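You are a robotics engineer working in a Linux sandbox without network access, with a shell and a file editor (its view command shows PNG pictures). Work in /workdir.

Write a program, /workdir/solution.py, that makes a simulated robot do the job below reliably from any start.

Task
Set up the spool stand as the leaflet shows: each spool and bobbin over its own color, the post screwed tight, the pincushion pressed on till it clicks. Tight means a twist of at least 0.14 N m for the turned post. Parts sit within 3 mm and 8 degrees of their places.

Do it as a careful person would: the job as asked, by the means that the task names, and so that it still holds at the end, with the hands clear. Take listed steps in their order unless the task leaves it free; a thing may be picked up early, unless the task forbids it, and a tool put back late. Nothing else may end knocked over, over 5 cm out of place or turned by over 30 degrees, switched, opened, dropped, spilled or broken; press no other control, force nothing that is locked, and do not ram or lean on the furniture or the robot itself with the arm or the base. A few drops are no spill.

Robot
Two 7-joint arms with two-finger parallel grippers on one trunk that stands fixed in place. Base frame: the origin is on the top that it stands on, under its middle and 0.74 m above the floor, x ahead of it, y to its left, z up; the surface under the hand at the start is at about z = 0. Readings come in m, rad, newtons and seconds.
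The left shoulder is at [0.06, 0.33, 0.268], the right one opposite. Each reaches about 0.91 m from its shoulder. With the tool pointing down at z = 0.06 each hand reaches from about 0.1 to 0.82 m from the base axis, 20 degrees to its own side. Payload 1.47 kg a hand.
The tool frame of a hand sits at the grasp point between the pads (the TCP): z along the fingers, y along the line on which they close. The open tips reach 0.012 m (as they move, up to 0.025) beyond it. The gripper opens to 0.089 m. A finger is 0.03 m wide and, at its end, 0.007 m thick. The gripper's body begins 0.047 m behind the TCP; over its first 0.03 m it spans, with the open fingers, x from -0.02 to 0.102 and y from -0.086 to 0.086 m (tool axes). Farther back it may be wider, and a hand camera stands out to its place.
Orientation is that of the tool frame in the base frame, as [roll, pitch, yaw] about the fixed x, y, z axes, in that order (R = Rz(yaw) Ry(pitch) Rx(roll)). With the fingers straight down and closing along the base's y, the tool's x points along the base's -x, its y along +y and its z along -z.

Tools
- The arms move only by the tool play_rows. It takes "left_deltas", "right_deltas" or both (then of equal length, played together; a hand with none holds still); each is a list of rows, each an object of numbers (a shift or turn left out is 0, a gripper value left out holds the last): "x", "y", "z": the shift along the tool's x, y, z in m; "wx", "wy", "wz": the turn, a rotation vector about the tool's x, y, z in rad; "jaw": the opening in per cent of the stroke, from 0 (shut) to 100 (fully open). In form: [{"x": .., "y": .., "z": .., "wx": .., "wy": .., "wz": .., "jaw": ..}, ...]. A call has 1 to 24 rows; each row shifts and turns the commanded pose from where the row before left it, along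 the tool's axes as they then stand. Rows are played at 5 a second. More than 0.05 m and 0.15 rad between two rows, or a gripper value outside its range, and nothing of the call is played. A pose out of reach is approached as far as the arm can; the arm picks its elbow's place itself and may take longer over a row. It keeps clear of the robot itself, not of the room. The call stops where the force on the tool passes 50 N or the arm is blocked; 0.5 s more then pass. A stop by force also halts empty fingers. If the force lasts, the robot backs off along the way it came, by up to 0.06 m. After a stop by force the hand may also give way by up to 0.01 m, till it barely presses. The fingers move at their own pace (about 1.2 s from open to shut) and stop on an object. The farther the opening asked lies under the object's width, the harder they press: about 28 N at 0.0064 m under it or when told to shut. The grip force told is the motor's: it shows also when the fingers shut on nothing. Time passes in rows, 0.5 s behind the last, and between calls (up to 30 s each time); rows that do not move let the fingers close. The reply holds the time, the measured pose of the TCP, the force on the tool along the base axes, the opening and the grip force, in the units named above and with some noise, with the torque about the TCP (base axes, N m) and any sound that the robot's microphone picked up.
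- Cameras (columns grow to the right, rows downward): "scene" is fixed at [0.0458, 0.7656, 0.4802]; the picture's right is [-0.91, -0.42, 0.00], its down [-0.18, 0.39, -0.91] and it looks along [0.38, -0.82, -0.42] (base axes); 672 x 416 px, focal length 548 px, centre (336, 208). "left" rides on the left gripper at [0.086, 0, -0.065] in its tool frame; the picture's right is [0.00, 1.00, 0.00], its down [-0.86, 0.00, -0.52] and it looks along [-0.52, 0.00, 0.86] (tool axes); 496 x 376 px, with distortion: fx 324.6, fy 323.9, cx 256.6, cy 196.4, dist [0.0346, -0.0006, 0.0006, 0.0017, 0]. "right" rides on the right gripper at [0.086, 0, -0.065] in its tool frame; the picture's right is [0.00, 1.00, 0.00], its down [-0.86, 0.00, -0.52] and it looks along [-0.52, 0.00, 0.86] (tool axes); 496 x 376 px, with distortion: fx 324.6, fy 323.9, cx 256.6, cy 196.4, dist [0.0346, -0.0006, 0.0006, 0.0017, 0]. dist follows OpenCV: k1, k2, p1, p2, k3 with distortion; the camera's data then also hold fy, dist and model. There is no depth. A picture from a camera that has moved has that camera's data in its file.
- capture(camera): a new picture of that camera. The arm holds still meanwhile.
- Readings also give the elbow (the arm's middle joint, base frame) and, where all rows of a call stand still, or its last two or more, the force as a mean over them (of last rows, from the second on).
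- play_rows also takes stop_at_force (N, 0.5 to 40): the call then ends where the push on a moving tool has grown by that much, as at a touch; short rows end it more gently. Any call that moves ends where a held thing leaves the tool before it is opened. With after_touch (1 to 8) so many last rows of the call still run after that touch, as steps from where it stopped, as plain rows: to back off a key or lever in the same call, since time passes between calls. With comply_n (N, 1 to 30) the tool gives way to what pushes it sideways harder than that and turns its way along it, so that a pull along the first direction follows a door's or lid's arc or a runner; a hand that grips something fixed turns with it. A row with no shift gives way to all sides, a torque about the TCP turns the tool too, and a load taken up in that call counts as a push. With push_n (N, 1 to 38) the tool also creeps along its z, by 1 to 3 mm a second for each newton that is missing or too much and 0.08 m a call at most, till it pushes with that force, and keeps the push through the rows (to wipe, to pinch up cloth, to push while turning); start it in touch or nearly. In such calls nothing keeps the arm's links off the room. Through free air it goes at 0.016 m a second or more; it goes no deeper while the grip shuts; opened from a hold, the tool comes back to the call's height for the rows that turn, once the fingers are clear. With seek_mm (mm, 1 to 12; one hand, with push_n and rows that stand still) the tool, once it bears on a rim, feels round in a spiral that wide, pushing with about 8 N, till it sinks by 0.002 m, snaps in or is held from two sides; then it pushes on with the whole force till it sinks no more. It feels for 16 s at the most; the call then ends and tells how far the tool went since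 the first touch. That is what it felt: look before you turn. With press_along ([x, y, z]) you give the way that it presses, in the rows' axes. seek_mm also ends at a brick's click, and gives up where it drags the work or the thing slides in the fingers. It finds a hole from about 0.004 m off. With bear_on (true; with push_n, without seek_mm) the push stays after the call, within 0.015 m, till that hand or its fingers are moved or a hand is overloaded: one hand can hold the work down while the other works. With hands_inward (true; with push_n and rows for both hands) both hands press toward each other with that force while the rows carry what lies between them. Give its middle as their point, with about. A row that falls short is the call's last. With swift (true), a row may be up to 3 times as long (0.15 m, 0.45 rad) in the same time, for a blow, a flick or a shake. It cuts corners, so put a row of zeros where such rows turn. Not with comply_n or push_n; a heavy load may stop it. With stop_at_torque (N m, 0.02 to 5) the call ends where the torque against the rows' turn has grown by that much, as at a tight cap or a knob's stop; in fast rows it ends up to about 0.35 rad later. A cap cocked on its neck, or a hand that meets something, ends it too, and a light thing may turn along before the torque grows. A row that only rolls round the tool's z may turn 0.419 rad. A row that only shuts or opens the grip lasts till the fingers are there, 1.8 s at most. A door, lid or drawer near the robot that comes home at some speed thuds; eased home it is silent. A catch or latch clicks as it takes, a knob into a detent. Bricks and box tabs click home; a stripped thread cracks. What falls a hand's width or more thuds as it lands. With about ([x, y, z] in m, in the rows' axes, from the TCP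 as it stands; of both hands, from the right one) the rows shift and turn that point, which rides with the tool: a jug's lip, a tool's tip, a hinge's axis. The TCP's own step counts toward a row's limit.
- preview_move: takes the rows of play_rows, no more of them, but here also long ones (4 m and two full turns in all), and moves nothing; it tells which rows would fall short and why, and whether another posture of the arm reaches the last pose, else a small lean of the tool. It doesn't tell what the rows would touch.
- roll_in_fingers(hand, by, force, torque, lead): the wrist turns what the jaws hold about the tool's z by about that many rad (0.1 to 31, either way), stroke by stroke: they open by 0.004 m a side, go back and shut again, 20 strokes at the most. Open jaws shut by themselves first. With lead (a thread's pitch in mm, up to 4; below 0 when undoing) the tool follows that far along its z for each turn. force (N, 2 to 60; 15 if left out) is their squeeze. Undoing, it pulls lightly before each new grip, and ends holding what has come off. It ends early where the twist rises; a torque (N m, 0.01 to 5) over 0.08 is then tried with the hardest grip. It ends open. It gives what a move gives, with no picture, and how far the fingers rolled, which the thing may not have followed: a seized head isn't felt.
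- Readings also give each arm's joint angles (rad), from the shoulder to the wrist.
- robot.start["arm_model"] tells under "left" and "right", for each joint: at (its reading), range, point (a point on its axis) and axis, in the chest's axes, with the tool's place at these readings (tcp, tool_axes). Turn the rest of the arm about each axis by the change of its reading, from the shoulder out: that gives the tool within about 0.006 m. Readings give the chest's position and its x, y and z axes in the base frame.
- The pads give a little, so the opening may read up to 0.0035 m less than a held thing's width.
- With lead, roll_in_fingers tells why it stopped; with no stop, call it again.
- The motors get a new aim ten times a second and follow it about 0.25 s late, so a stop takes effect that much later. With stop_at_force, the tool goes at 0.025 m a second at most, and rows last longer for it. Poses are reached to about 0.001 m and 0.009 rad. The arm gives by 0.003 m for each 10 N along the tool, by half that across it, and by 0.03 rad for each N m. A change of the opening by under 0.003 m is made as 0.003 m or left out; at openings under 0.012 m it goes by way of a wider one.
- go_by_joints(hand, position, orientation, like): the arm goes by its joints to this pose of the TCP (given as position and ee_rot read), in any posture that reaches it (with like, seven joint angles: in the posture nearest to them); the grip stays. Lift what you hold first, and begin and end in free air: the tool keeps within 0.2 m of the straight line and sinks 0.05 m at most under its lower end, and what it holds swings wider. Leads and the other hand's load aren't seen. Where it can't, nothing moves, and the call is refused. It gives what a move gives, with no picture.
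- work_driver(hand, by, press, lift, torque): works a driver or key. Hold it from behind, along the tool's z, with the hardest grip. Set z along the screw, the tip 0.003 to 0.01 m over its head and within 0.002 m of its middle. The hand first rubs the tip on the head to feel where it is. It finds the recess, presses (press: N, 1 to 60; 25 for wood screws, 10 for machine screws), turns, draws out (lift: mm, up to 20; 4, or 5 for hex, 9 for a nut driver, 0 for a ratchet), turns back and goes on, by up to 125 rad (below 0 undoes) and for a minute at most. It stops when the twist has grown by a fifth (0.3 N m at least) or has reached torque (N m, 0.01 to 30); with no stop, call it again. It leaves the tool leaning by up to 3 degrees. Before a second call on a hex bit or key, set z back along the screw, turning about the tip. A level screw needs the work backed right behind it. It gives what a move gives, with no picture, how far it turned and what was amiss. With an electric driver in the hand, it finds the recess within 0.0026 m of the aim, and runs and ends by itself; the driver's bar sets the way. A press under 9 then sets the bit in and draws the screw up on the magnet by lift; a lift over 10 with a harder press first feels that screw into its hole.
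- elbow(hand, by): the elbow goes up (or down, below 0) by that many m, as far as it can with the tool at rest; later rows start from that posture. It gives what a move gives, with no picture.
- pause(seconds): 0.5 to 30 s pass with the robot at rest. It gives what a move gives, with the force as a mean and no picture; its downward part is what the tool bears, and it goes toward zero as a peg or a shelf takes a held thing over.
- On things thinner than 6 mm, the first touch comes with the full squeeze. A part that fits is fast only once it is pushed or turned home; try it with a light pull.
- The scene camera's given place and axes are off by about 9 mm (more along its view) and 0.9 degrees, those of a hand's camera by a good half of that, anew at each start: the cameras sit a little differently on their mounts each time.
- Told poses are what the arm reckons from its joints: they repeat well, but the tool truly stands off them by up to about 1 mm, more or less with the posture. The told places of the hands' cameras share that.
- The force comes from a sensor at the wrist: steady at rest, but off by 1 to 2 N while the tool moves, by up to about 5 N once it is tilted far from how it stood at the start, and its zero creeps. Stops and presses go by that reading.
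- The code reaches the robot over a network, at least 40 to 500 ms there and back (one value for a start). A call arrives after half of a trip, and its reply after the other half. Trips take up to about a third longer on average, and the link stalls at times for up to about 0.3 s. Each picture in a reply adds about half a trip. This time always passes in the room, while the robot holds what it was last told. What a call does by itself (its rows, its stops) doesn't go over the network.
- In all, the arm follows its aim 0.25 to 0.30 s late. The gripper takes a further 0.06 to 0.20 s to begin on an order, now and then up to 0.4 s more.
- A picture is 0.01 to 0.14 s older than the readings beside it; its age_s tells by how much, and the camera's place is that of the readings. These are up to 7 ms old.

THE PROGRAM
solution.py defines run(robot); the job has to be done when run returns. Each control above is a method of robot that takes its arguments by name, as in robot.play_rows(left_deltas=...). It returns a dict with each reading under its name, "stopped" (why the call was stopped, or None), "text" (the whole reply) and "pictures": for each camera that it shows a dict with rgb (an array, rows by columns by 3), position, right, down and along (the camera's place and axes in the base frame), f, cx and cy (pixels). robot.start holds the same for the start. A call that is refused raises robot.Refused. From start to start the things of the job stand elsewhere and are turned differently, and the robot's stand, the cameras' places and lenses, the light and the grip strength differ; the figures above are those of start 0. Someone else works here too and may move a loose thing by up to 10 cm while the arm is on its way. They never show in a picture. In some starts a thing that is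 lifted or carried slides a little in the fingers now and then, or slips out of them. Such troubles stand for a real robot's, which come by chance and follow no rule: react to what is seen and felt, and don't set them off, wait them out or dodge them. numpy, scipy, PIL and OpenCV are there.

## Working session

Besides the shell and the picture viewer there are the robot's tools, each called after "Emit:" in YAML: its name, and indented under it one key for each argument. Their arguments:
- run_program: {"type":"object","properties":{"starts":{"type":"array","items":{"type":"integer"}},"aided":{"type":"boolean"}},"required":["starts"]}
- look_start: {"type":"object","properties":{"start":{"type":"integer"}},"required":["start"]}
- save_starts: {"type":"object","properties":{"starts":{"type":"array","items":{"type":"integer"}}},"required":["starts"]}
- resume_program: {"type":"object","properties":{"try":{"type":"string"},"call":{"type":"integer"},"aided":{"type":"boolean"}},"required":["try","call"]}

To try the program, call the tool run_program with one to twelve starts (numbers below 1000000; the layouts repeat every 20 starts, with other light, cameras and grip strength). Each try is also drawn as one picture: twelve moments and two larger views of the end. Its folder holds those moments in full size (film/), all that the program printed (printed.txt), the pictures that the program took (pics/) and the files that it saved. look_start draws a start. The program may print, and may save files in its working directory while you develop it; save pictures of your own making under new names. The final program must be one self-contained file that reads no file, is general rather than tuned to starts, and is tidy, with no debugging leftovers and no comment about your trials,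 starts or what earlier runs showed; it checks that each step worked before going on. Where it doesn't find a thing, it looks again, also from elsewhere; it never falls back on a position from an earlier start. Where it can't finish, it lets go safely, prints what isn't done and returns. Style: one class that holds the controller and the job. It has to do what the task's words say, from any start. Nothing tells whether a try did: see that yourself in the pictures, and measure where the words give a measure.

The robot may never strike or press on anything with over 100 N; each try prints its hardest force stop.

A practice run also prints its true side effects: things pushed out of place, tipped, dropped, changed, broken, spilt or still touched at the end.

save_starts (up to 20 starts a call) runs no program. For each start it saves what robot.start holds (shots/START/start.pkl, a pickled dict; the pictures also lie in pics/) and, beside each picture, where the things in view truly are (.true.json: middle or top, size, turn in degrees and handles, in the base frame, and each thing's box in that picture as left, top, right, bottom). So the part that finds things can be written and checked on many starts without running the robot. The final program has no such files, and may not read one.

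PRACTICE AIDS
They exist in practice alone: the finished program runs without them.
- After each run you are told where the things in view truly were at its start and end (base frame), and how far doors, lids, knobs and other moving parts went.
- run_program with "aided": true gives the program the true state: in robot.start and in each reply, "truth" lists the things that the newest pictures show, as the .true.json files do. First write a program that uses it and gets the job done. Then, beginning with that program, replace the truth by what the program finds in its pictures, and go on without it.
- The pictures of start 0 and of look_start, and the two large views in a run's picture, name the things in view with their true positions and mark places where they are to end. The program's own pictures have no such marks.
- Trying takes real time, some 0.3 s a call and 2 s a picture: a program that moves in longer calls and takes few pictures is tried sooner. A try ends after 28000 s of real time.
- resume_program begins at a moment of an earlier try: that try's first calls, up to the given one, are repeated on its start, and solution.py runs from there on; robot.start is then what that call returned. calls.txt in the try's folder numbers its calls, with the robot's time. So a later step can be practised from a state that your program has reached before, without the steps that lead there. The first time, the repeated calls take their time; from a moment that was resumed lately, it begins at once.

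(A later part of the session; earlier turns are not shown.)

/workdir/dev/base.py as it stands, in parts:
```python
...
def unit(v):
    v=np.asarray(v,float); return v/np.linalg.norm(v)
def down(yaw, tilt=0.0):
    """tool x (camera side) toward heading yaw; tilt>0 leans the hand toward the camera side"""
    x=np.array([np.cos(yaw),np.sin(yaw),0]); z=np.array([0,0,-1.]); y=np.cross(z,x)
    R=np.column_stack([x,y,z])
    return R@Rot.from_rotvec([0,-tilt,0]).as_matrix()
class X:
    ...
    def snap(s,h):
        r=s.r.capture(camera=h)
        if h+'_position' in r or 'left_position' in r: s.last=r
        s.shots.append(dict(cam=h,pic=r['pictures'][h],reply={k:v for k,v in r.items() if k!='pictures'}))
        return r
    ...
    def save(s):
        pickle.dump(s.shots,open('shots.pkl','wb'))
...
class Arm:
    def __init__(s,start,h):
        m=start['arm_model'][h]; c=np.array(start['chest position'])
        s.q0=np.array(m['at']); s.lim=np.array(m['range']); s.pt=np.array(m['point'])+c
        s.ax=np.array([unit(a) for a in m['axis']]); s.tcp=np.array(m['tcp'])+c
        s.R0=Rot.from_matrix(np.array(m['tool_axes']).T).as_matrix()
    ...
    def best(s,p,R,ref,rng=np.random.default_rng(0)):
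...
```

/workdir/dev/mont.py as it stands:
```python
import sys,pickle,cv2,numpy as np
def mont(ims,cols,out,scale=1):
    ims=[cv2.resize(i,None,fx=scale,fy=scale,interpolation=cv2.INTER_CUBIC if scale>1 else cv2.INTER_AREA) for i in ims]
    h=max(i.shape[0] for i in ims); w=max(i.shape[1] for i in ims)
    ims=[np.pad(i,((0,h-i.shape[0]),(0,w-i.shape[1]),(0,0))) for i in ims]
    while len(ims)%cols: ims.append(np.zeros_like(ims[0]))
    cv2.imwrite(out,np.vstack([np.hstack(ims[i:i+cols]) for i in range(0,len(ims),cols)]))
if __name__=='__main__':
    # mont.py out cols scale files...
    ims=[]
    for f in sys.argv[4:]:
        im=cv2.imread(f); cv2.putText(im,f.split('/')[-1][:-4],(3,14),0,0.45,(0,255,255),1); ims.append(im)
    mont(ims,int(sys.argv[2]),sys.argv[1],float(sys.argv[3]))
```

View /workdir/v/a.png

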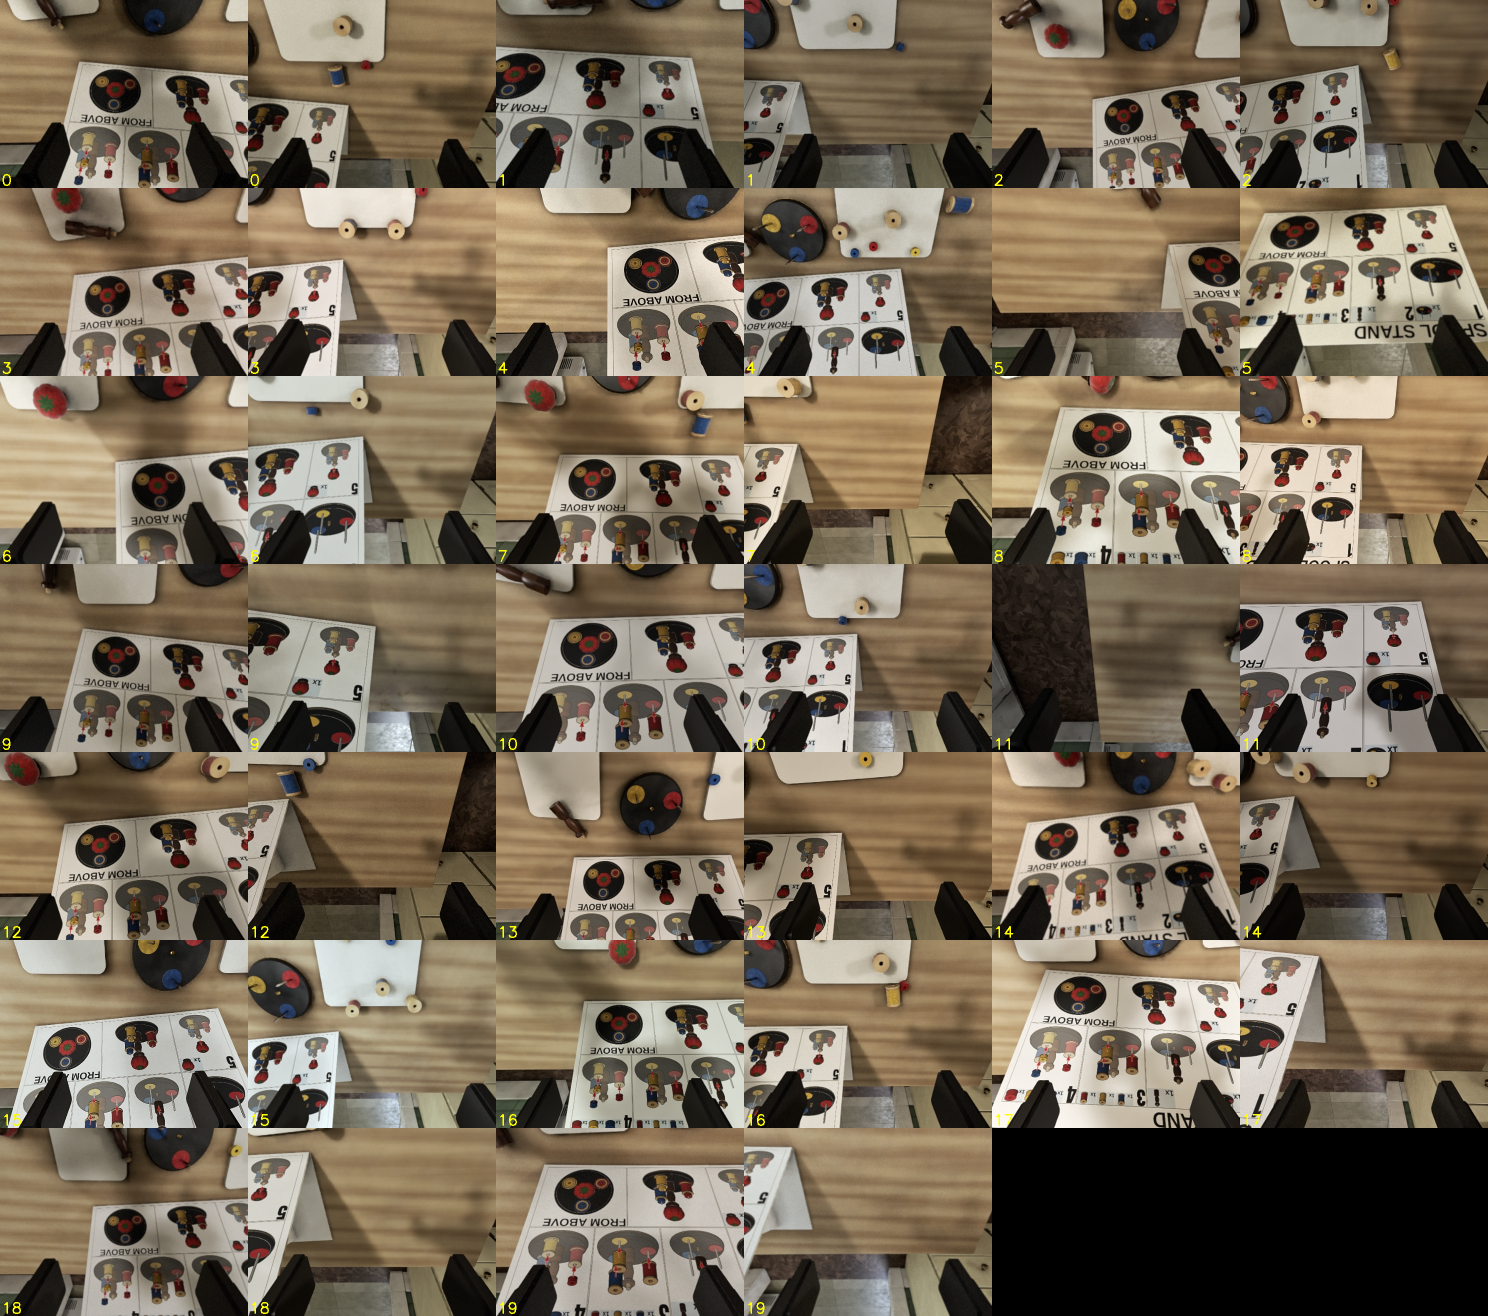

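```bash
cd /workdir; cat > dev/off.py <<'EOF'
import numpy as np, pickle, cv2, sys
from scipy.spatial.transform import Rotation as Rot
from scipy.optimize import least_squares
sys.path.insert(0,'dev')
from mont import mont
from base import unit, rpy
MR=np.column_stack([[0,1,0],[-0.8563,0,-0.5165],[-0.5165,0,0.8563]]); Mt=np.array([0.0858,0,-0.0651])
class V:
    def __init__(s,shot,mounts):
        p=shot['pic']; s.p=p; s.hand=shot['cam']; s.mounts=mounts; s.rgb=p['rgb']
        s.R0=Rot.from_matrix(np.column_stack([p['right'],p['down'],p['along']])).as_matrix(); s.c0=np.array(p['position'])
        s.K=np.array([[p['f'],0,p['cx']],[0,p['fy'],p['cy']],[0,0,1]]); s.d=np.array(p['dist'],float)
        s.img=cv2.GaussianBlur(s.rgb.astype(np.float32),(0,0),0.7); s.reply=shot['reply']
    def pose(s):
        m=s.mounts[s.hand]; return s.R0@Rot.from_rotvec(m[3:]).as_matrix(), s.c0+s.R0@m[:3]
    def tool(s):
        R=s.R0@MR.T; return R, s.c0-R@Mt
    def proj(s,P):
        R,c=s.pose(); q=(np.asarray(P)-c)@R; x=q[...,0]/q[...,2]; y=q[...,1]/q[...,2]; r=x*x+y*y; k1,k2,p1,p2,k3=s.d
        f=1+r*(k1+r*(k2+r*k3))
        return np.stack([(x*f+2*p1*x*y+p2*(r+2*x*x))*s.K[0,0]+s.K[0,2],(y*f+p1*(r+2*y*y)+2*p2*x*y)*s.K[1,1]+s.K[1,2]],-1)
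    def rays(s,u):
        R,c=s.pose(); x=cv2.undistortPoints(np.asarray(u,float).reshape(-1,1,2),s.K,s.d).reshape(-1,2)
        return c,np.c_[x,np.ones(len(x))]@R.T
    def plane(s,u,n,p0):
        c,d=s.rays(u); return c+d*((np.array(p0)-c)@n/(d@n))[:,None]
    def sample(s,u,img=None):
        u=u.astype(np.float32); return cv2.remap(s.img if img is None else img,u[...,0],u[...,1],cv2.INTER_LINEAR,borderMode=cv2.BORDER_REPLICATE)
    def ortho(s,o,ex,ey,rx,ry,res=0.0001,gamma=0.6):
        X,Y=np.meshgrid(np.arange(rx[0],rx[1],res),np.arange(ry[1],ry[0],-res))
        im=s.sample(s.proj(np.array(o)+X[...,None]*ex+Y[...,None]*ey),s.rgb.astype(np.float32))
        im=(255*(im/255).clip(0,1)**gamma).astype(np.uint8)[:,:,::-1].copy()
        st=0.005 if res<0.00025 else 0.01
        for x in np.arange(np.ceil(rx[0]/st),rx[1]/st)*st:
            for y in np.arange(np.ceil(ry[0]/st),ry[1]/st)*st:
                big=abs(x/st/2-round(x/st/2))<.1 and abs(y/st/2-round(y/st/2))<.1
                cv2.circle(im,(int(round((x-rx[0])/res)),int(round((ry[1]-y)/res))),1 if big else 0,(0,255,0) if big else (255,255,0),-1)
        for x in np.arange(np.ceil(rx[0]/st/2),rx[1]/st/2)*st*2: cv2.putText(im,str(int(round(x*1e3))),(int((x-rx[0])/res)-8,12),0,0.4,(255,0,255),1)
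        for y in np.arange(np.ceil(ry[0]/st/2),ry[1]/st/2)*st*2: cv2.putText(im,str(int(round(y*1e3))),(1,int((ry[1]-y)/res)+4),0,0.4,(255,0,255),1)
        return im
def load(run,mounts): return [V(s,mounts) for s in pickle.load(open(run+'/shots.pkl','rb'))]
EOF
cat > dev/cal0.py <<'EOF'
from off import *
M={'left':np.zeros(6),'right':np.zeros(6)}
Vs=load('runs/004_start0',M); idx=list(range(10))+list(range(23,29))
th=np.linspace(0,2*np.pi,60,endpoint=False)
def feat(v,k):
    r,g,b=v.img.transpose(2,0,1)
    return [r-g, (r+g)/2-b, b-r][k].copy()
# initial disc centres
v=Vs[9]; init=v.plane(np.array([[818,260],[707,204],[731,376]])/1.0*1.0-[496,0]*np.ones(2)*0,np.array([0,0,1.]),[0,0,0.018]) 
u=np.array([[(1228-744)/1.5,(825-564)/1.5],[(1061-744)/1.5,(768-564)/1.5],[(1096-744)/1.5,(939-564)/1.5]])
init=v.plane(u,np.array([0,0,1.]),[0,0,0.018]); print(init)
x=np.r_[np.zeros(12),init[:,:2].ravel(),0.018,0.0185]
def pts(x,k):
    M['left'][:]=x[:6]; M['right'][:]=x[6:12]
    return np.c_[x[12+2*k]+x[19]*np.cos(th),x[13+2*k]+x[19]*np.sin(th),np.full(len(th),x[18])]
for it,reach in enumerate((14,10,6,3,2,2)):
    obs=[]
    for i in idx:
        v=Vs[i]
        for k in range(3):
            u=v.proj(pts(x,k)); t=np.roll(u,-1,0)-np.roll(u,1,0); n=np.c_[t[:,1],-t[:,0]]; n/=np.linalg.norm(n,axis=1)[:,None]
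            n*=np.sign(np.sum(n*(u-u.mean(0)),1))[:,None]
            s=np.arange(-reach-1,reach+1.01,0.25); pr=v.sample(u[:,None]+n[:,None]*s[None,:,None],feat(v,k))
            g=pr[:,:-8]-pr[:,8:]; j=g.argmax(1); ok=(g.max(1)>0.5*np.median(g.max(1)))&(j>0)&(j<g.shape[1]-1)
            w=np.maximum(g-0.6*g.max(1)[:,None],0)*(np.abs(np.arange(g.shape[1])-j[:,None])<8)
            off=(w*s[4:-4]).sum(1)/(w.sum(1)+1e-9)
            obs.append((v,k,ok,u+n*off[:,None],n,i))
    def res(x): return np.concatenate([np.sum((v.proj(pts(x,k))-e)*n,1)[ok] for v,k,ok,e,n,i in obs])
    r=least_squares(res,x,loss='cauchy',f_scale=max(0.4,reach/6),x_scale=1e-3); x=r.x
    print(np.median(np.abs(r.fun)),np.round(x*1e3,1))
C=x[12:18].reshape(3,2); c=C.mean(0); print('centre',c,np.linalg.norm(C-c,axis=1),np.degrees(np.arctan2(*(C-c).T[::-1])))
for i in idx:
    o=[np.linalg.lstsq(np.c_[n,np.ones(len(n))][ok],np.clip(np.sum((e-v.proj(pts(x,k)))*n,1),-1,1)[ok],rcond=None)[0] for v,k,ok,e,n,j in obs if j==i]
    print(i,np.round(np.mean(o,0),2),np.round(np.array(o)[:,2],2))
pickle.dump((M,C,x[18]),open('v/cal0.pkl','wb'))
EOF
PYTHONPATH=dev python3 dev/cal0.py
```

```text
Traceback (most recent call last):
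  File "/workdir/dev/cal0.py", line 1, in <module>
    from off import *
  File "/workdir/dev/off.py", line 1, in <module>
    import numpy as np, pickle, cv2, sys
ModuleNotFoundError: No module named 'cv2'
```

```bash
cd /workdir; echo $PYTHONPATH; python3 dev/cal0.py
```

```text
[[ 0.3487278   0.02075058  0.018     ]
 [ 0.32745046 -0.04187789  0.018     ]
 [ 0.39169459 -0.02858451  0.018     ]]
0.7845568805381554 [ 1.300e+00 -2.100e+00  1.900e+00 -3.000e-01 -2.300e+00 -3.300e+00
  6.000e-01  3.300e+00 -7.600e+00 -1.190e+01 -2.700e+00  8.000e+00
  3.520e+02  2.770e+01  3.263e+02 -4.660e+01  4.032e+02 -3.160e+01
  1.890e+01  1.760e+01]
0.2906918107736727 [  1.7  -1.9  -3.3   0.6  -3.1  -6.    1.    3.6 -11.3 -12.6  -3.4   5.3
 351.9  28.5 326.1 -47.1 404.6 -31.8  18.8  18.7]
0.27198788511959304 [ 1.800e+00 -1.900e+00 -3.100e+00  4.000e-01 -3.100e+00 -5.900e+00
  9.000e-01  3.700e+00 -1.120e+01 -1.240e+01 -3.200e+00  5.100e+00
  3.520e+02  2.850e+01  3.262e+02 -4.710e+01  4.046e+02 -3.180e+01
  1.880e+01  1.870e+01]
0.22712409441536233 [ 2.000e+00 -1.800e+00 -2.800e+00 -2.000e-01 -3.400e+00 -6.800e+00
  8.000e-01  3.900e+00 -1.090e+01 -1.180e+01 -2.700e+00  4.500e+00
  3.521e+02  2.840e+01  3.263e+02 -4.710e+01  4.047e+02 -3.170e+01
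  1.900e+01  1.870e+01]
0.22088719068874232 [ 2.000e+00 -1.800e+00 -2.800e+00 -3.000e-01 -3.400e+00 -7.100e+00
  8.000e-01  4.000e+00 -1.090e+01 -1.170e+01 -2.600e+00  4.000e+00
  3.521e+02  2.840e+01  3.264e+02 -4.710e+01  4.047e+02 -3.170e+01
  1.900e+01  1.870e+01]
0.21968838854784317 [ 2.000e+00 -1.800e+00 -2.800e+00 -3.000e-01 -3.500e+00 -7.100e+00
  8.000e-01  4.000e+00 -1.090e+01 -1.170e+01 -2.600e+00  4.100e+00
  3.521e+02  2.840e+01  3.264e+02 -4.710e+01  4.047e+02 -3.170e+01
  1.900e+01  1.870e+01]
centre [ 0.36105932 -0.0168033 ] [0.04607198 0.04603891 0.04613405] [ 101.21636719 -138.89657157  -18.87564572]
0 [-0.09  0.12 -0.02] [-0.03 -0.08  0.04]
1 [-0.02  0.12  0.07] [-0.03  0.06  0.16]
2 [0.2  0.06 0.06] [0.   0.1  0.09]
3 [ 0.06 -0.12 -0.03] [-0.11 -0.01  0.01]
4 [-0.14 -0.2  -0.09] [-0.04 -0.12 -0.12]
5 [ 0.05  0.07 -0.02] [-0.    0.09 -0.15]
6 [-0.21 -0.02  0.03] [-0.03  0.02  0.09]
7 [-0.44 -0.16  0.2 ] [0.16 0.13 0.32]
8 [0.06 0.27 0.12] [0.   0.1  0.28]
9 [ 0.18 -0.04 -0.04] [-0.02 -0.05 -0.03]
23 [ 0.07 -0.19  0.02] [-0.02 -0.07  0.15]
24 [ 0.35 -0.75  0.13] [0.06 0.11 0.21]
25 [-0.34  0.16  0.01] [-0.05 -0.08  0.15]
26 [-0.1   0.96 -0.15] [-0.18 -0.2  -0.08]
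27 [ 0.63  1.07 -0.1 ] [-0.05 -0.11 -0.13]
28 [-0.04 -0.12  0.09] [ 0.05 -0.07  0.3 ]
```

```bash
cd /workdir; cat > dev/m1.py <<'EOF'
from off import *
M,C,zd=pickle.load(open('v/cal0.pkl','rb')); Vs=load('runs/004_start0',M)
def side(v,o,a,rx,ry,res=0.00012,g=0.55):
    o=np.array(o); a=unit(a); c=v.pose()[1]; ex=unit(np.cross(a,c-o))
    return v.ortho(o,ex,a,rx,ry,res,g)
D=np.radians
a=np.array([np.cos(D(24))*np.cos(D(4)),np.sin(D(24))*np.cos(D(4)),-np.sin(D(4))])
ims=[side(Vs[10],np.array([0.374,-0.225,0.020])-a*0.0495,a,(-.025,.025),(-.008,.106)),
side(Vs[14],[0.288,-0.229,0.008],[0,0,1],(-.032,.032),(-.008,.06)),
side(Vs[31],[0.215,0.131,0.015],[1,0,0],(-.02,.02),(-.03,.03)),
side(Vs[8],[*C[1],0],[0,0,1],(-.02,.02),(.0,.09))]
b=side(Vs[8],[*C.mean(0),0],[0,0,1],(-.012,.012),(.0,.04))
h=max(i.shape[0] for i in ims)
ims[1]=np.vstack([ims[1],np.pad(b,((0,0),(0,ims[1].shape[1]-b.shape[1]),(0,0)))])
cv2.imwrite('v/a.png',np.hstack([np.pad(i,((0,h-i.shape[0]),(0,0),(0,0))) for i in ims]))
ims=[]
for i in (37,39,40,41):
    r=Vs[i].reply if 'right_position' in Vs[i].reply else None
    o=np.array([0.33,-0.10,0.25]); 
    ims.append(Vs[i].ortho(o,np.array([-1.,0,0]),np.array([0,0,1.]),(-.06,.12) if i==37 else (-.095,.095),(-.035,.17),0.0005,0.6))
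cv2.imwrite('v/b.png',np.hstack(ims))
EOF
python3 dev/m1.py
```

```text
(no output)
```

View /workdir/v/a.png

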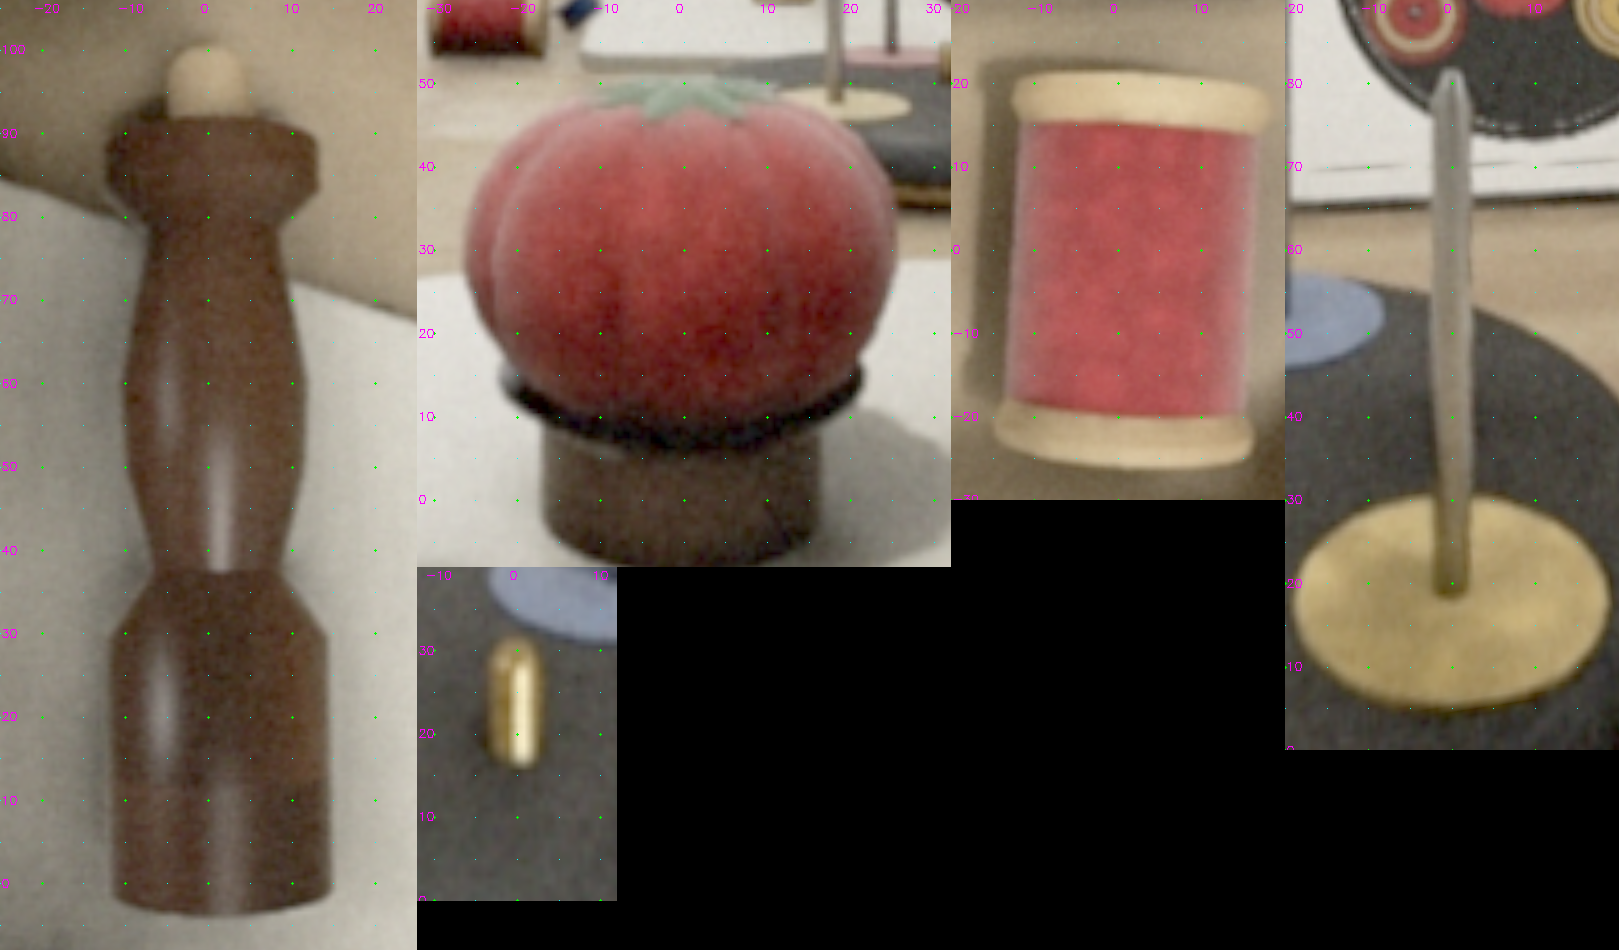

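View /workdir/v/b.png

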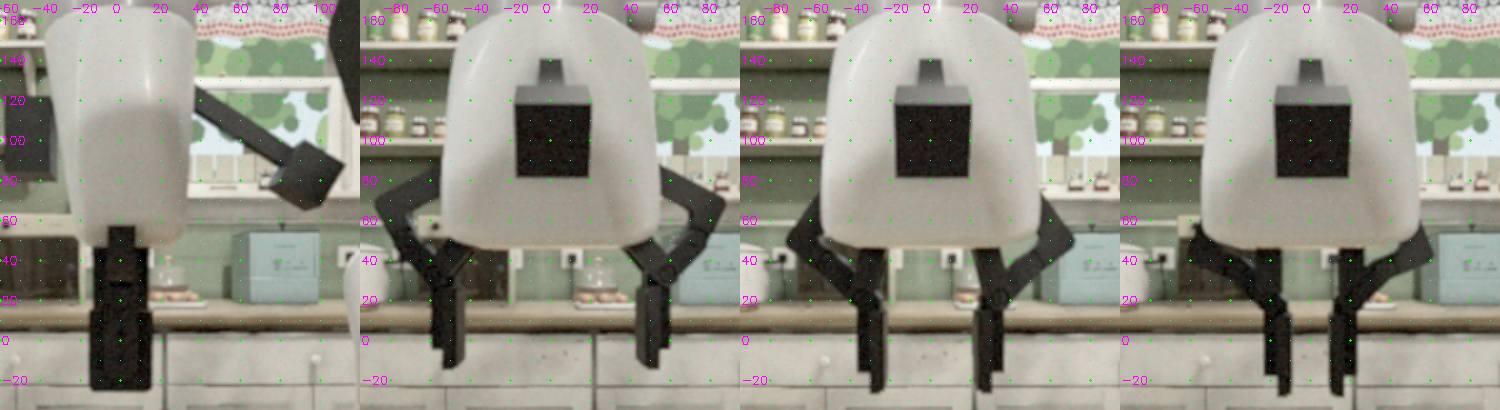

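```bash
cd /workdir
cat >> dev/base.py <<'EOF'
class Y(X):
    """tracks the commanded pose"""
    REF={'right':np.array([0.5,-0.2,0.05,2.2,0,1.1,-1.5]),'left':np.array([0.5,-0.3,0,2.3,0,1.1,-1.5])}
    def __init__(s,robot):
        X.__init__(s,robot); s.cmd={h:X.pose(s,h) for h in ('left','right')}
        s.A={h:Arm(robot.start if 'arm_model' in robot.start else None,h) for h in s.cmd}
    def pose(s,h): return s.cmd[h]
    def meas(s,h): return X.pose(s,h)
    def say(s,h,tag):
        L=s.last; extra=[l for l in L['text'].split('\n') if not l.startswith(('time','left','right_','chest'))]
        print(tag,L['time'],L[h+'_position'],'w',L[h+'_grip_width'],L[h+'_gripper_force'],'F',L[h+'_contact_force'],L[h+'_torque'],'|',L['stopped'],extra)
    def lin(s,h,p,R=None,jaw=None,step=0.03,**k):
        R=s.cmd[h][1] if R is None else R
        rows=s.rows(h,p,R,step)
        if jaw is not None: rows[0]['jaw']=jaw
        for i in range(0,len(rows),24):
            s.last=s.r.play_rows(**{h+'_deltas':rows[i:i+24]},**k)
            if s.last['stopped']: break
        s.cmd[h]=s.meas(h) if s.last['stopped'] else (np.array(p,float),R); s.say(h,'lin')
    def by(s,h,d,**k): s.lin(h,s.cmd[h][0]+d,**k)
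    def jaw(s,h,j):
        s.last=s.r.play_rows(**{h+'_deltas':[dict(jaw=j)]}); s.say(h,'jaw')
    def go(s,h,p,R,ref=None):
        p=np.array(p,float); q=s.A[h].best(p,R,s.REF[h] if ref is None else ref)
        s.last=s.r.go_by_joints(hand=h,position=p.tolist(),orientation=Rot.from_matrix(R).as_euler('xyz').tolist(),like=q.tolist())
        s.cmd[h]=(p,R); s.say(h,'go'); print('    ',np.round(q,2),np.round(s.last[h+'_joint angles'],2))
EOF
cat > dev/e4.py <<'EOF'
def run(robot):
    x=Y(robot); D=np.radians; h='right'; Z=np.array([0,0,1.])
    x.go('left',[0.3,0.35,0.3],down(np.pi),np.array([1,-.7,-.7,2.3,-.5,1.4,-2.5]))
    a=np.array([np.cos(D(23.5))*np.cos(D(4)),np.sin(D(23.5))*np.cos(D(4)),-np.sin(D(4))])
    side=unit(np.cross(Z,a))
    bottom=np.array([0.374,-0.225,0.020])-a*0.0505
    R=down(D(23.5+180),D(-45)); p=bottom+a*0.033+Z*0.0185
    x.go(h,[0.35,-0.2,0.2],down(np.pi),np.array([.5,-.2,0,2.2,0,1.1,-2.8]))
    x.go(h,p-R[:,2]*0.03+Z*0.06,R,np.array(x.last[h+'_joint angles'])); x.jaw(h,55); x.snap(h)
    x.lin(h,p-R[:,2]*0.02,step=0.02); x.lin(h,p,step=0.005,stop_at_force=5); x.snap(h)
    x.jaw(h,0); x.snap(h)
    off=R.T@(bottom-p); ax=R.T@a
    x.by(h,Z*0.12); x.snap(h)
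    R2=down(D(-110),np.arccos(-ax[2])); print('axis',R2@ax)
    spot=np.array([0.36,-0.20,0.008]); p2=spot-R2@off
    x.go(h,p2+Z*0.10,R2,np.array([.5,-.2,0,2.2,0,1.1,2.])); x.snap(h)
    x.lin(h,p2+Z*0.008); x.lin(h,p2-Z*0.004,step=0.001,stop_at_force=2.5); x.snap(h)
    x.jaw(h,55); x.snap(h)
    x.by(h,-R2[:,2]*0.06); x.snap(h); x.by(h,Z*0.1)
    R=down(np.pi-0.6)
    x.go(h,spot+Z*0.17,R); x.snap(h)
    x.lin(h,spot+Z*0.125); x.snap(h)
    x.lin(h,spot+Z*0.093,step=0.005,stop_at_force=5); x.snap(h)
    x.jaw(h,0); x.snap(h)
    x.by(h,Z*0.1); x.snap(h)
    B=np.array([0.3611,-0.0167,0.018])
    x.lin(h,B+Z*0.193); x.snap(h)
    x.lin(h,B+Z*0.112); x.snap(h); x.snap('left')
    x.lin(h,B+Z*0.09,step=0.001,stop_at_force=3); x.snap(h)
    x.save()
EOF
cat dev/base.py dev/e4.py > solution.py
cat > dev/show.py <<'EOF'
import pickle,cv2,sys,glob
from mont import mont
run=sys.argv[1] if len(sys.argv)>1 and sys.argv[1]!='-' else sorted(glob.glob('runs/*'))[-1]
S=pickle.load(open(run+'/shots.pkl','rb')); ims=[]
sel=eval(sys.argv[4]) if len(sys.argv)>4 else range(len(S))
for i in sel:
    im=(255*(S[i]['pic']['rgb'][:,:,::-1]/255)**0.75).astype('uint8').copy(); cv2.putText(im,str(i),(3,30),0,1,(0,255,255),2); ims.append(im)
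mont(ims,int(sys.argv[2]) if len(sys.argv)>2 else 4,'v/a.png',float(sys.argv[3]) if len(sys.argv)>3 else 0.6)
EOF
```

```text
(no output)
```

Emit:
run_program:
  starts: [0]

```text
start 0: the program ran to its end; ended at 46 s after 39 calls; force stops 0; side effects: sp post is still touched; picture: runs/005_start0/film.png
truly, at the start (base frame, m): spool stand base middle [0.361, -0.016, 0.041], turned -109.0 degrees; red quilting spool middle [0.215, 0.131, 0.015], turned 87.0 degrees; red bobbin middle [0.416, 0.281, 0.011], turned -82.0 degrees; yellow quilting spool middle [0.335, 0.244, 0.029], turned 100.0 degrees; yellow bobbin middle [0.256, 0.289, 0.014], turned 84.0 degrees; blue quilting spool middle [0.44, 0.216, 0.015], turned 95.0 degrees; blue bobbin middle [0.244, 0.199, 0.011], turned 105.0 degrees; turned post middle [0.374, -0.225, 0.02], turned 114.0 degrees; tomato pincushion middle [0.288, -0.229, 0.032], turned -105.0 degrees; spool stand leaflet middle [0.602, 0.014, 0.133], turned -96.0 degrees; quilting thread board middle [0.33, 0.21, 0.004], turned -90.0 degrees; pincushion board middle [0.32, -0.218, 0.004], turned -84.0 degrees
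truly, at the end (base frame, m): spool stand base middle [0.361, -0.016, 0.041], turned -109.0 degrees; red quilting spool middle [0.215, 0.131, 0.015], turned 87.0 degrees; red bobbin middle [0.416, 0.281, 0.011], turned -82.0 degrees; yellow quilting spool middle [0.335, 0.244, 0.029], turned 100.0 degrees; yellow bobbin middle [0.256, 0.289, 0.014], turned 84.0 degrees; blue quilting spool middle [0.44, 0.216, 0.015], turned 95.0 degrees; blue bobbin middle [0.244, 0.199, 0.011], turned 105.0 degrees; turned post middle [0.361, -0.016, 0.078], turned 171.0 degrees; tomato pincushion middle [0.279, -0.228, 0.032], turned -105.0 degrees; pincushion board middle [0.32, -0.218, 0.004], turned -84.0 degrees; spool stand leaflet middle [0.602, 0.014, 0.133], turned -96.0 degrees; quilting thread board middle [0.33, 0.21, 0.004], turned -90.0 degrees
 changed by as much as was asked; the commanded pose now lies on the row's line, as far along as the tool got ["right joints allow a turn about the tool's z of: [2.618, -3.316]", "stopped in row 11 (right hand): the force on the tool changed by as much as was asked; the commanded pose now lies on the row's line, as far along as the tool got"]
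jaw 25.8 [0.3539, -0.2171, 0.0394] w 0.0488 0.0 F [0.1, 0.0, 1.0] [-0.02, 0.04, -0.03] | None ["right joints allow a turn about the tool's z of: [2.618, -3.316]"]
lin 27.1 [0.3379, -0.2607, 0.0782] w 0.0488 0.0 F [0.0, -0.3, -0.1] [0.02, -0.01, -0.01] | None ["right joints allow a turn about the tool's z of: [2.443, -5.236]"]
lin 28.6 [0.337, -0.2601, 0.1788] w 0.0488 0.1 F [-0.2, 0.0, -0.1] [0.0, -0.02, -0.04] | None ["right joints allow a turn about the tool's z of: [2.094, -5.585]"]
go 33.3 [0.3602, -0.2002, 0.1777] w 0.0488 0.0 F [-0.6, 0.1, -0.1] [-0.01, -0.09, 0.0] | None []
     [ 0.44 -0.43 -0.03  2.61 -0.02  0.96 -2.12] [ 0.47 -0.43 -0.05  2.61 -0.03  0.96 -2.11]
lin 34.4 [0.36, -0.2004, 0.1327] w 0.0488 0.0 F [-0.5, 0.3, -0.2] [-0.06, -0.07, 0.0] | None ["right joints allow a turn about the tool's z of: [5.934, -1.047]"]
lin 36.5 [0.3598, -0.2004, 0.1005] w 0.0488 0.0 F [-0.1, -0.1, 0.0] [0.0, -0.02, 0.01] | None ["right joints allow a turn about the tool's z of: [5.934, -1.047]"]
jaw 38.2 [0.3598, -0.2004, 0.1007] w 0.0256 27.9 F [-0.3, -0.1, 0.1] [-0.02, -0.02, 0.01] | None ["right joints allow a turn about the tool's z of: [5.934, -1.047]"]
lin 39.7 [0.3593, -0.2001, 0.2006] w 0.0256 27.6 F [-0.2, 0.1, -0.3] [-0.02, -0.03, 0.0] | None ["right joints allow a turn about the tool's z of: [5.934, -1.92]"]
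lin 41.8 [0.3609, -0.0163, 0.2105] w 0.0256 27.9 F [-0.2, -0.1, -0.7] [0.02, -0.04, 0.01] | None ["right joints allow a turn about the tool's z of: [4.887, -1.222]"]
lin 43.1 [0.3607, -0.0168, 0.1291] w 0.0256 27.9 F [-0.2, 0.4, -0.2] [-0.07, -0.04, 0.0] | None ["right joints allow a turn about the tool's z of: [4.712, -1.222]"]
lin 46.1 [0.3608, -0.0163, 0.1209] w 0.0256 28.4 F [-0.4, -0.3, 0.3] [-0.06, 0.04, 0.0] | stopped in row 11 (right hand): the force on the tool changed by as much as was asked; the commanded pose now lies on the row's line, as far along as the tool got ["right joints allow a turn about the tool's z of: [4.712, -1.222]", "stopped in row 11 (right hand): the force on the tool changed by as much as was asked; the commanded pose now lies on the row's line, as far along as the tool got"]
```

```bash
cd /workdir; python3 dev/show.py - 5 0.6; tail -3 $(ls -d runs/* | tail -1)/calls.txt
```

```text
37 43.3 s capture
38 46.1 s play_rows
39 46.2 s capture
```

View /workdir/v/a.png

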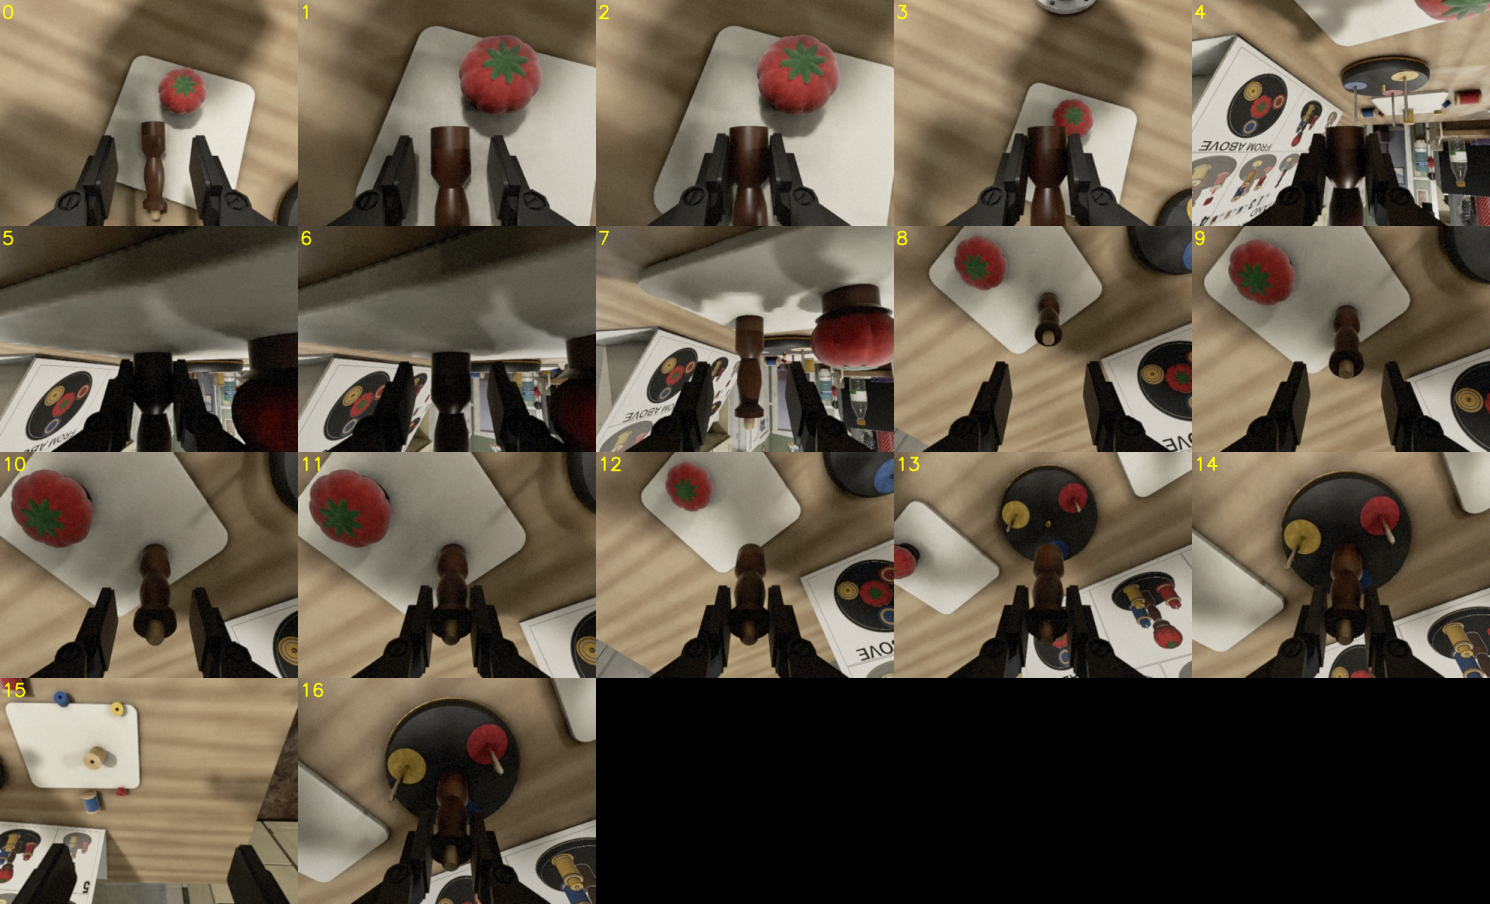

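```bash
cd /workdir; python3 - <<'EOF'
import pickle,numpy as np
st=pickle.load(open('shots/0/start.pkl','rb'))
s=open('dev/base.py').read()
s=s.replace("Arm(robot.start if 'arm_model' in robot.start else None,h)","Arm(robot.start if 'arm_model' in robot.start else MODEL,h)")
s+="\nMODEL="+repr({'arm_model':st['arm_model'],'chest position':st['chest position']})+"\n"
open('dev/base.py','w').write(s)
EOF
cat > dev/e5.py <<'EOF'
def run(robot):
    x=Y(robot); D=np.radians; h='right'; Z=np.array([0,0,1.])
    print(list(robot.start))
    x.last=robot.play_rows(right_deltas=[{}]*5,push_n=5); x.say(h,'push')
    for i in range(4):
        x.last=robot.roll_in_fingers(hand=h,by=25,force=20,torque=0.2,lead=1.0); x.say(h,'roll'); print([k for k in x.last if not k.startswith(('left','right'))]); x.snap(h)
    x.save()
EOF
cat dev/base.py dev/e5.py > solution.py
```

```text
(no output)
```

Emit:
resume_program:
  try: "runs/005_start0"
  call: 38

```text
start 0: the program ran to its end; ended at 174 s after 9 calls; force stops 0; side effects: none; picture: runs/006_start0/film.png
truly, at the start (base frame, m): spool stand base middle [0.361, -0.016, 0.041], turned -109.0 degrees; red quilting spool middle [0.215, 0.131, 0.015], turned 87.0 degrees; red bobbin middle [0.416, 0.281, 0.011], turned -82.0 degrees; yellow quilting spool middle [0.335, 0.244, 0.029], turned 100.0 degrees; yellow bobbin middle [0.256, 0.289, 0.014], turned 84.0 degrees; blue quilting spool middle [0.44, 0.216, 0.015], turned 95.0 degrees; blue bobbin middle [0.244, 0.199, 0.011], turned 105.0 degrees; turned post middle [0.374, -0.225, 0.02], turned 114.0 degrees; tomato pincushion middle [0.288, -0.229, 0.032], turned -105.0 degrees; spool stand leaflet middle [0.602, 0.014, 0.133], turned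 -96.0 degrees; quilting thread board middle [0.33, 0.21, 0.004], turned -90.0 degrees; pincushion board middle [0.32, -0.218, 0.004], turned -84.0 degrees
truly, at the end (base frame, m): spool stand base middle [0.361, -0.016, 0.041], turned -109.0 degrees; red quilting spool middle [0.215, 0.131, 0.015], turned 87.0 degrees; red bobbin middle [0.416, 0.281, 0.011], turned -82.0 degrees; yellow quilting spool middle [0.335, 0.244, 0.029], turned 100.0 degrees; yellow bobbin middle [0.256, 0.289, 0.014], turned 84.0 degrees; blue quilting spool middle [0.44, 0.216, 0.015], turned 95.0 degrees; blue bobbin middle [0.244, 0.199, 0.011], turned 105.0 degrees; turned post middle [0.361, -0.016, 0.068], turned 174.0 degrees; tomato pincushion middle [0.279, -0.228, 0.032], turned -105.0 degrees; pincushion board middle [0.32, -0.218, 0.004], turned -84.0 degrees; spool stand leaflet middle [0.602, 0.014, 0.133], turned -96.0 degrees; quilting thread board middle [0.33, 0.21, 0.004], turned -90.0 degrees
['stopped', 'text', 'time', 'left_position', 'left_ee_rot', 'left_contact_force', 'left_torque', 'left_grip_width', 'left_gripper_force', 'left_joint angles', 'left_elbow', 'right_position', 'right_ee_rot', 'right_contact_force', 'right_torque', 'right_grip_width', 'right_gripper_force', 'right_joint angles', 'right_elbow', "right joints allow a turn about the tool's z of", 'chest position', 'chest axes', 'stopped in row 11 (right hand)', 'pictures', 'arm_model']
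push 47.7 [0.361, -0.016, 0.1147] w 0.0256 27.8 F [-1.5, -0.4, 3.8] [-0.13, 0.05, -0.01] | None ["right joints allow a turn about the tool's z of: [4.712, -1.222]"]
roll 113.2 [0.3613, -0.0165, 0.1117] w 0.038 0.1 F [-0.6, 0.2, -0.7] [-0.04, -0.08, 0.0] | None ['fingers rolled: 20.071', 'strokes: 7']
['stopped', 'text', 'time', 'chest position', 'chest axes', 'fingers rolled', 'strokes', 'pictures']
roll 149.3 [0.3613, -0.0161, 0.1101] w 0.038 0.0 F [-0.2, 0.1, -0.5] [-0.02, -0.02, 0.0] | the twist at the wrist rose to the torque asked for ['fingers rolled: 4.939', 'strokes: 4', 'stopped: the twist at the wrist rose to the torque asked for']
['stopped', 'text', 'time', 'chest position', 'chest axes', 'fingers rolled', 'strokes', 'pictures']
roll 161.4 [0.3614, -0.016, 0.1101] w 0.038 0.0 F [0.0, 0.1, -0.7] [-0.01, 0.0, 0.0] | the twist at the wrist rose to the torque asked for ['fingers rolled: 0.017', 'strokes: 2', 'stopped: the twist at the wrist rose to the torque asked for']
['stopped', 'text', 'time', 'chest position', 'chest axes', 'fingers rolled', 'strokes', 'pictures']
roll 173.5 [0.3616, -0.016, 0.1101] w 0.038 0.1 F [-0.4, 0.3, -0.5] [-0.04, -0.07, 0.0] | the twist at the wrist rose to the torque asked for ['fingers rolled: 0.017', 'strokes: 2', 'stopped: the twist at the wrist rose to the torque asked for']
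['stopped', 'text', 'time', 'chest position', 'chest axes', 'fingers rolled', 'strokes', 'pictures']
```

```bash
cd /workdir; tail -9 runs/006_start0/calls.txt; cat > dev/e6.py <<'EOF'
def run(robot):
    x=Y(robot); D=np.radians; h='right'; Z=np.array([0,0,1.])
    x.jaw(h,0)
    def st(tag):
        L=x.last; print(tag,round(L[h+'_ee_rot'][2],3),L[h+'_position'],L[h+'_contact_force'],L[h+'_torque'],L[h+'_gripper_force'],L['stopped'],[l for l in L['text'].split('\n') if 'sound' in l or 'heard' in l])
    for d,n in ((-0.02,14),(0.03,30)):
        for i in range(n):
            x.last=robot.play_rows(right_deltas=[dict(wz=d),{},{},{}]); st(d)
    x.jaw(h,55); x.snap(h)
    x.save()
EOF
cat dev/base.py dev/e6.py > solution.py
```

```text
39 47.7 s play_rows
40 113.2 s roll_in_fingers
41 113.2 s capture
42 149.3 s roll_in_fingers
43 149.3 s capture
44 161.4 s roll_in_fingers
45 161.5 s capture
46 173.5 s roll_in_fingers
47 173.6 s capture
```

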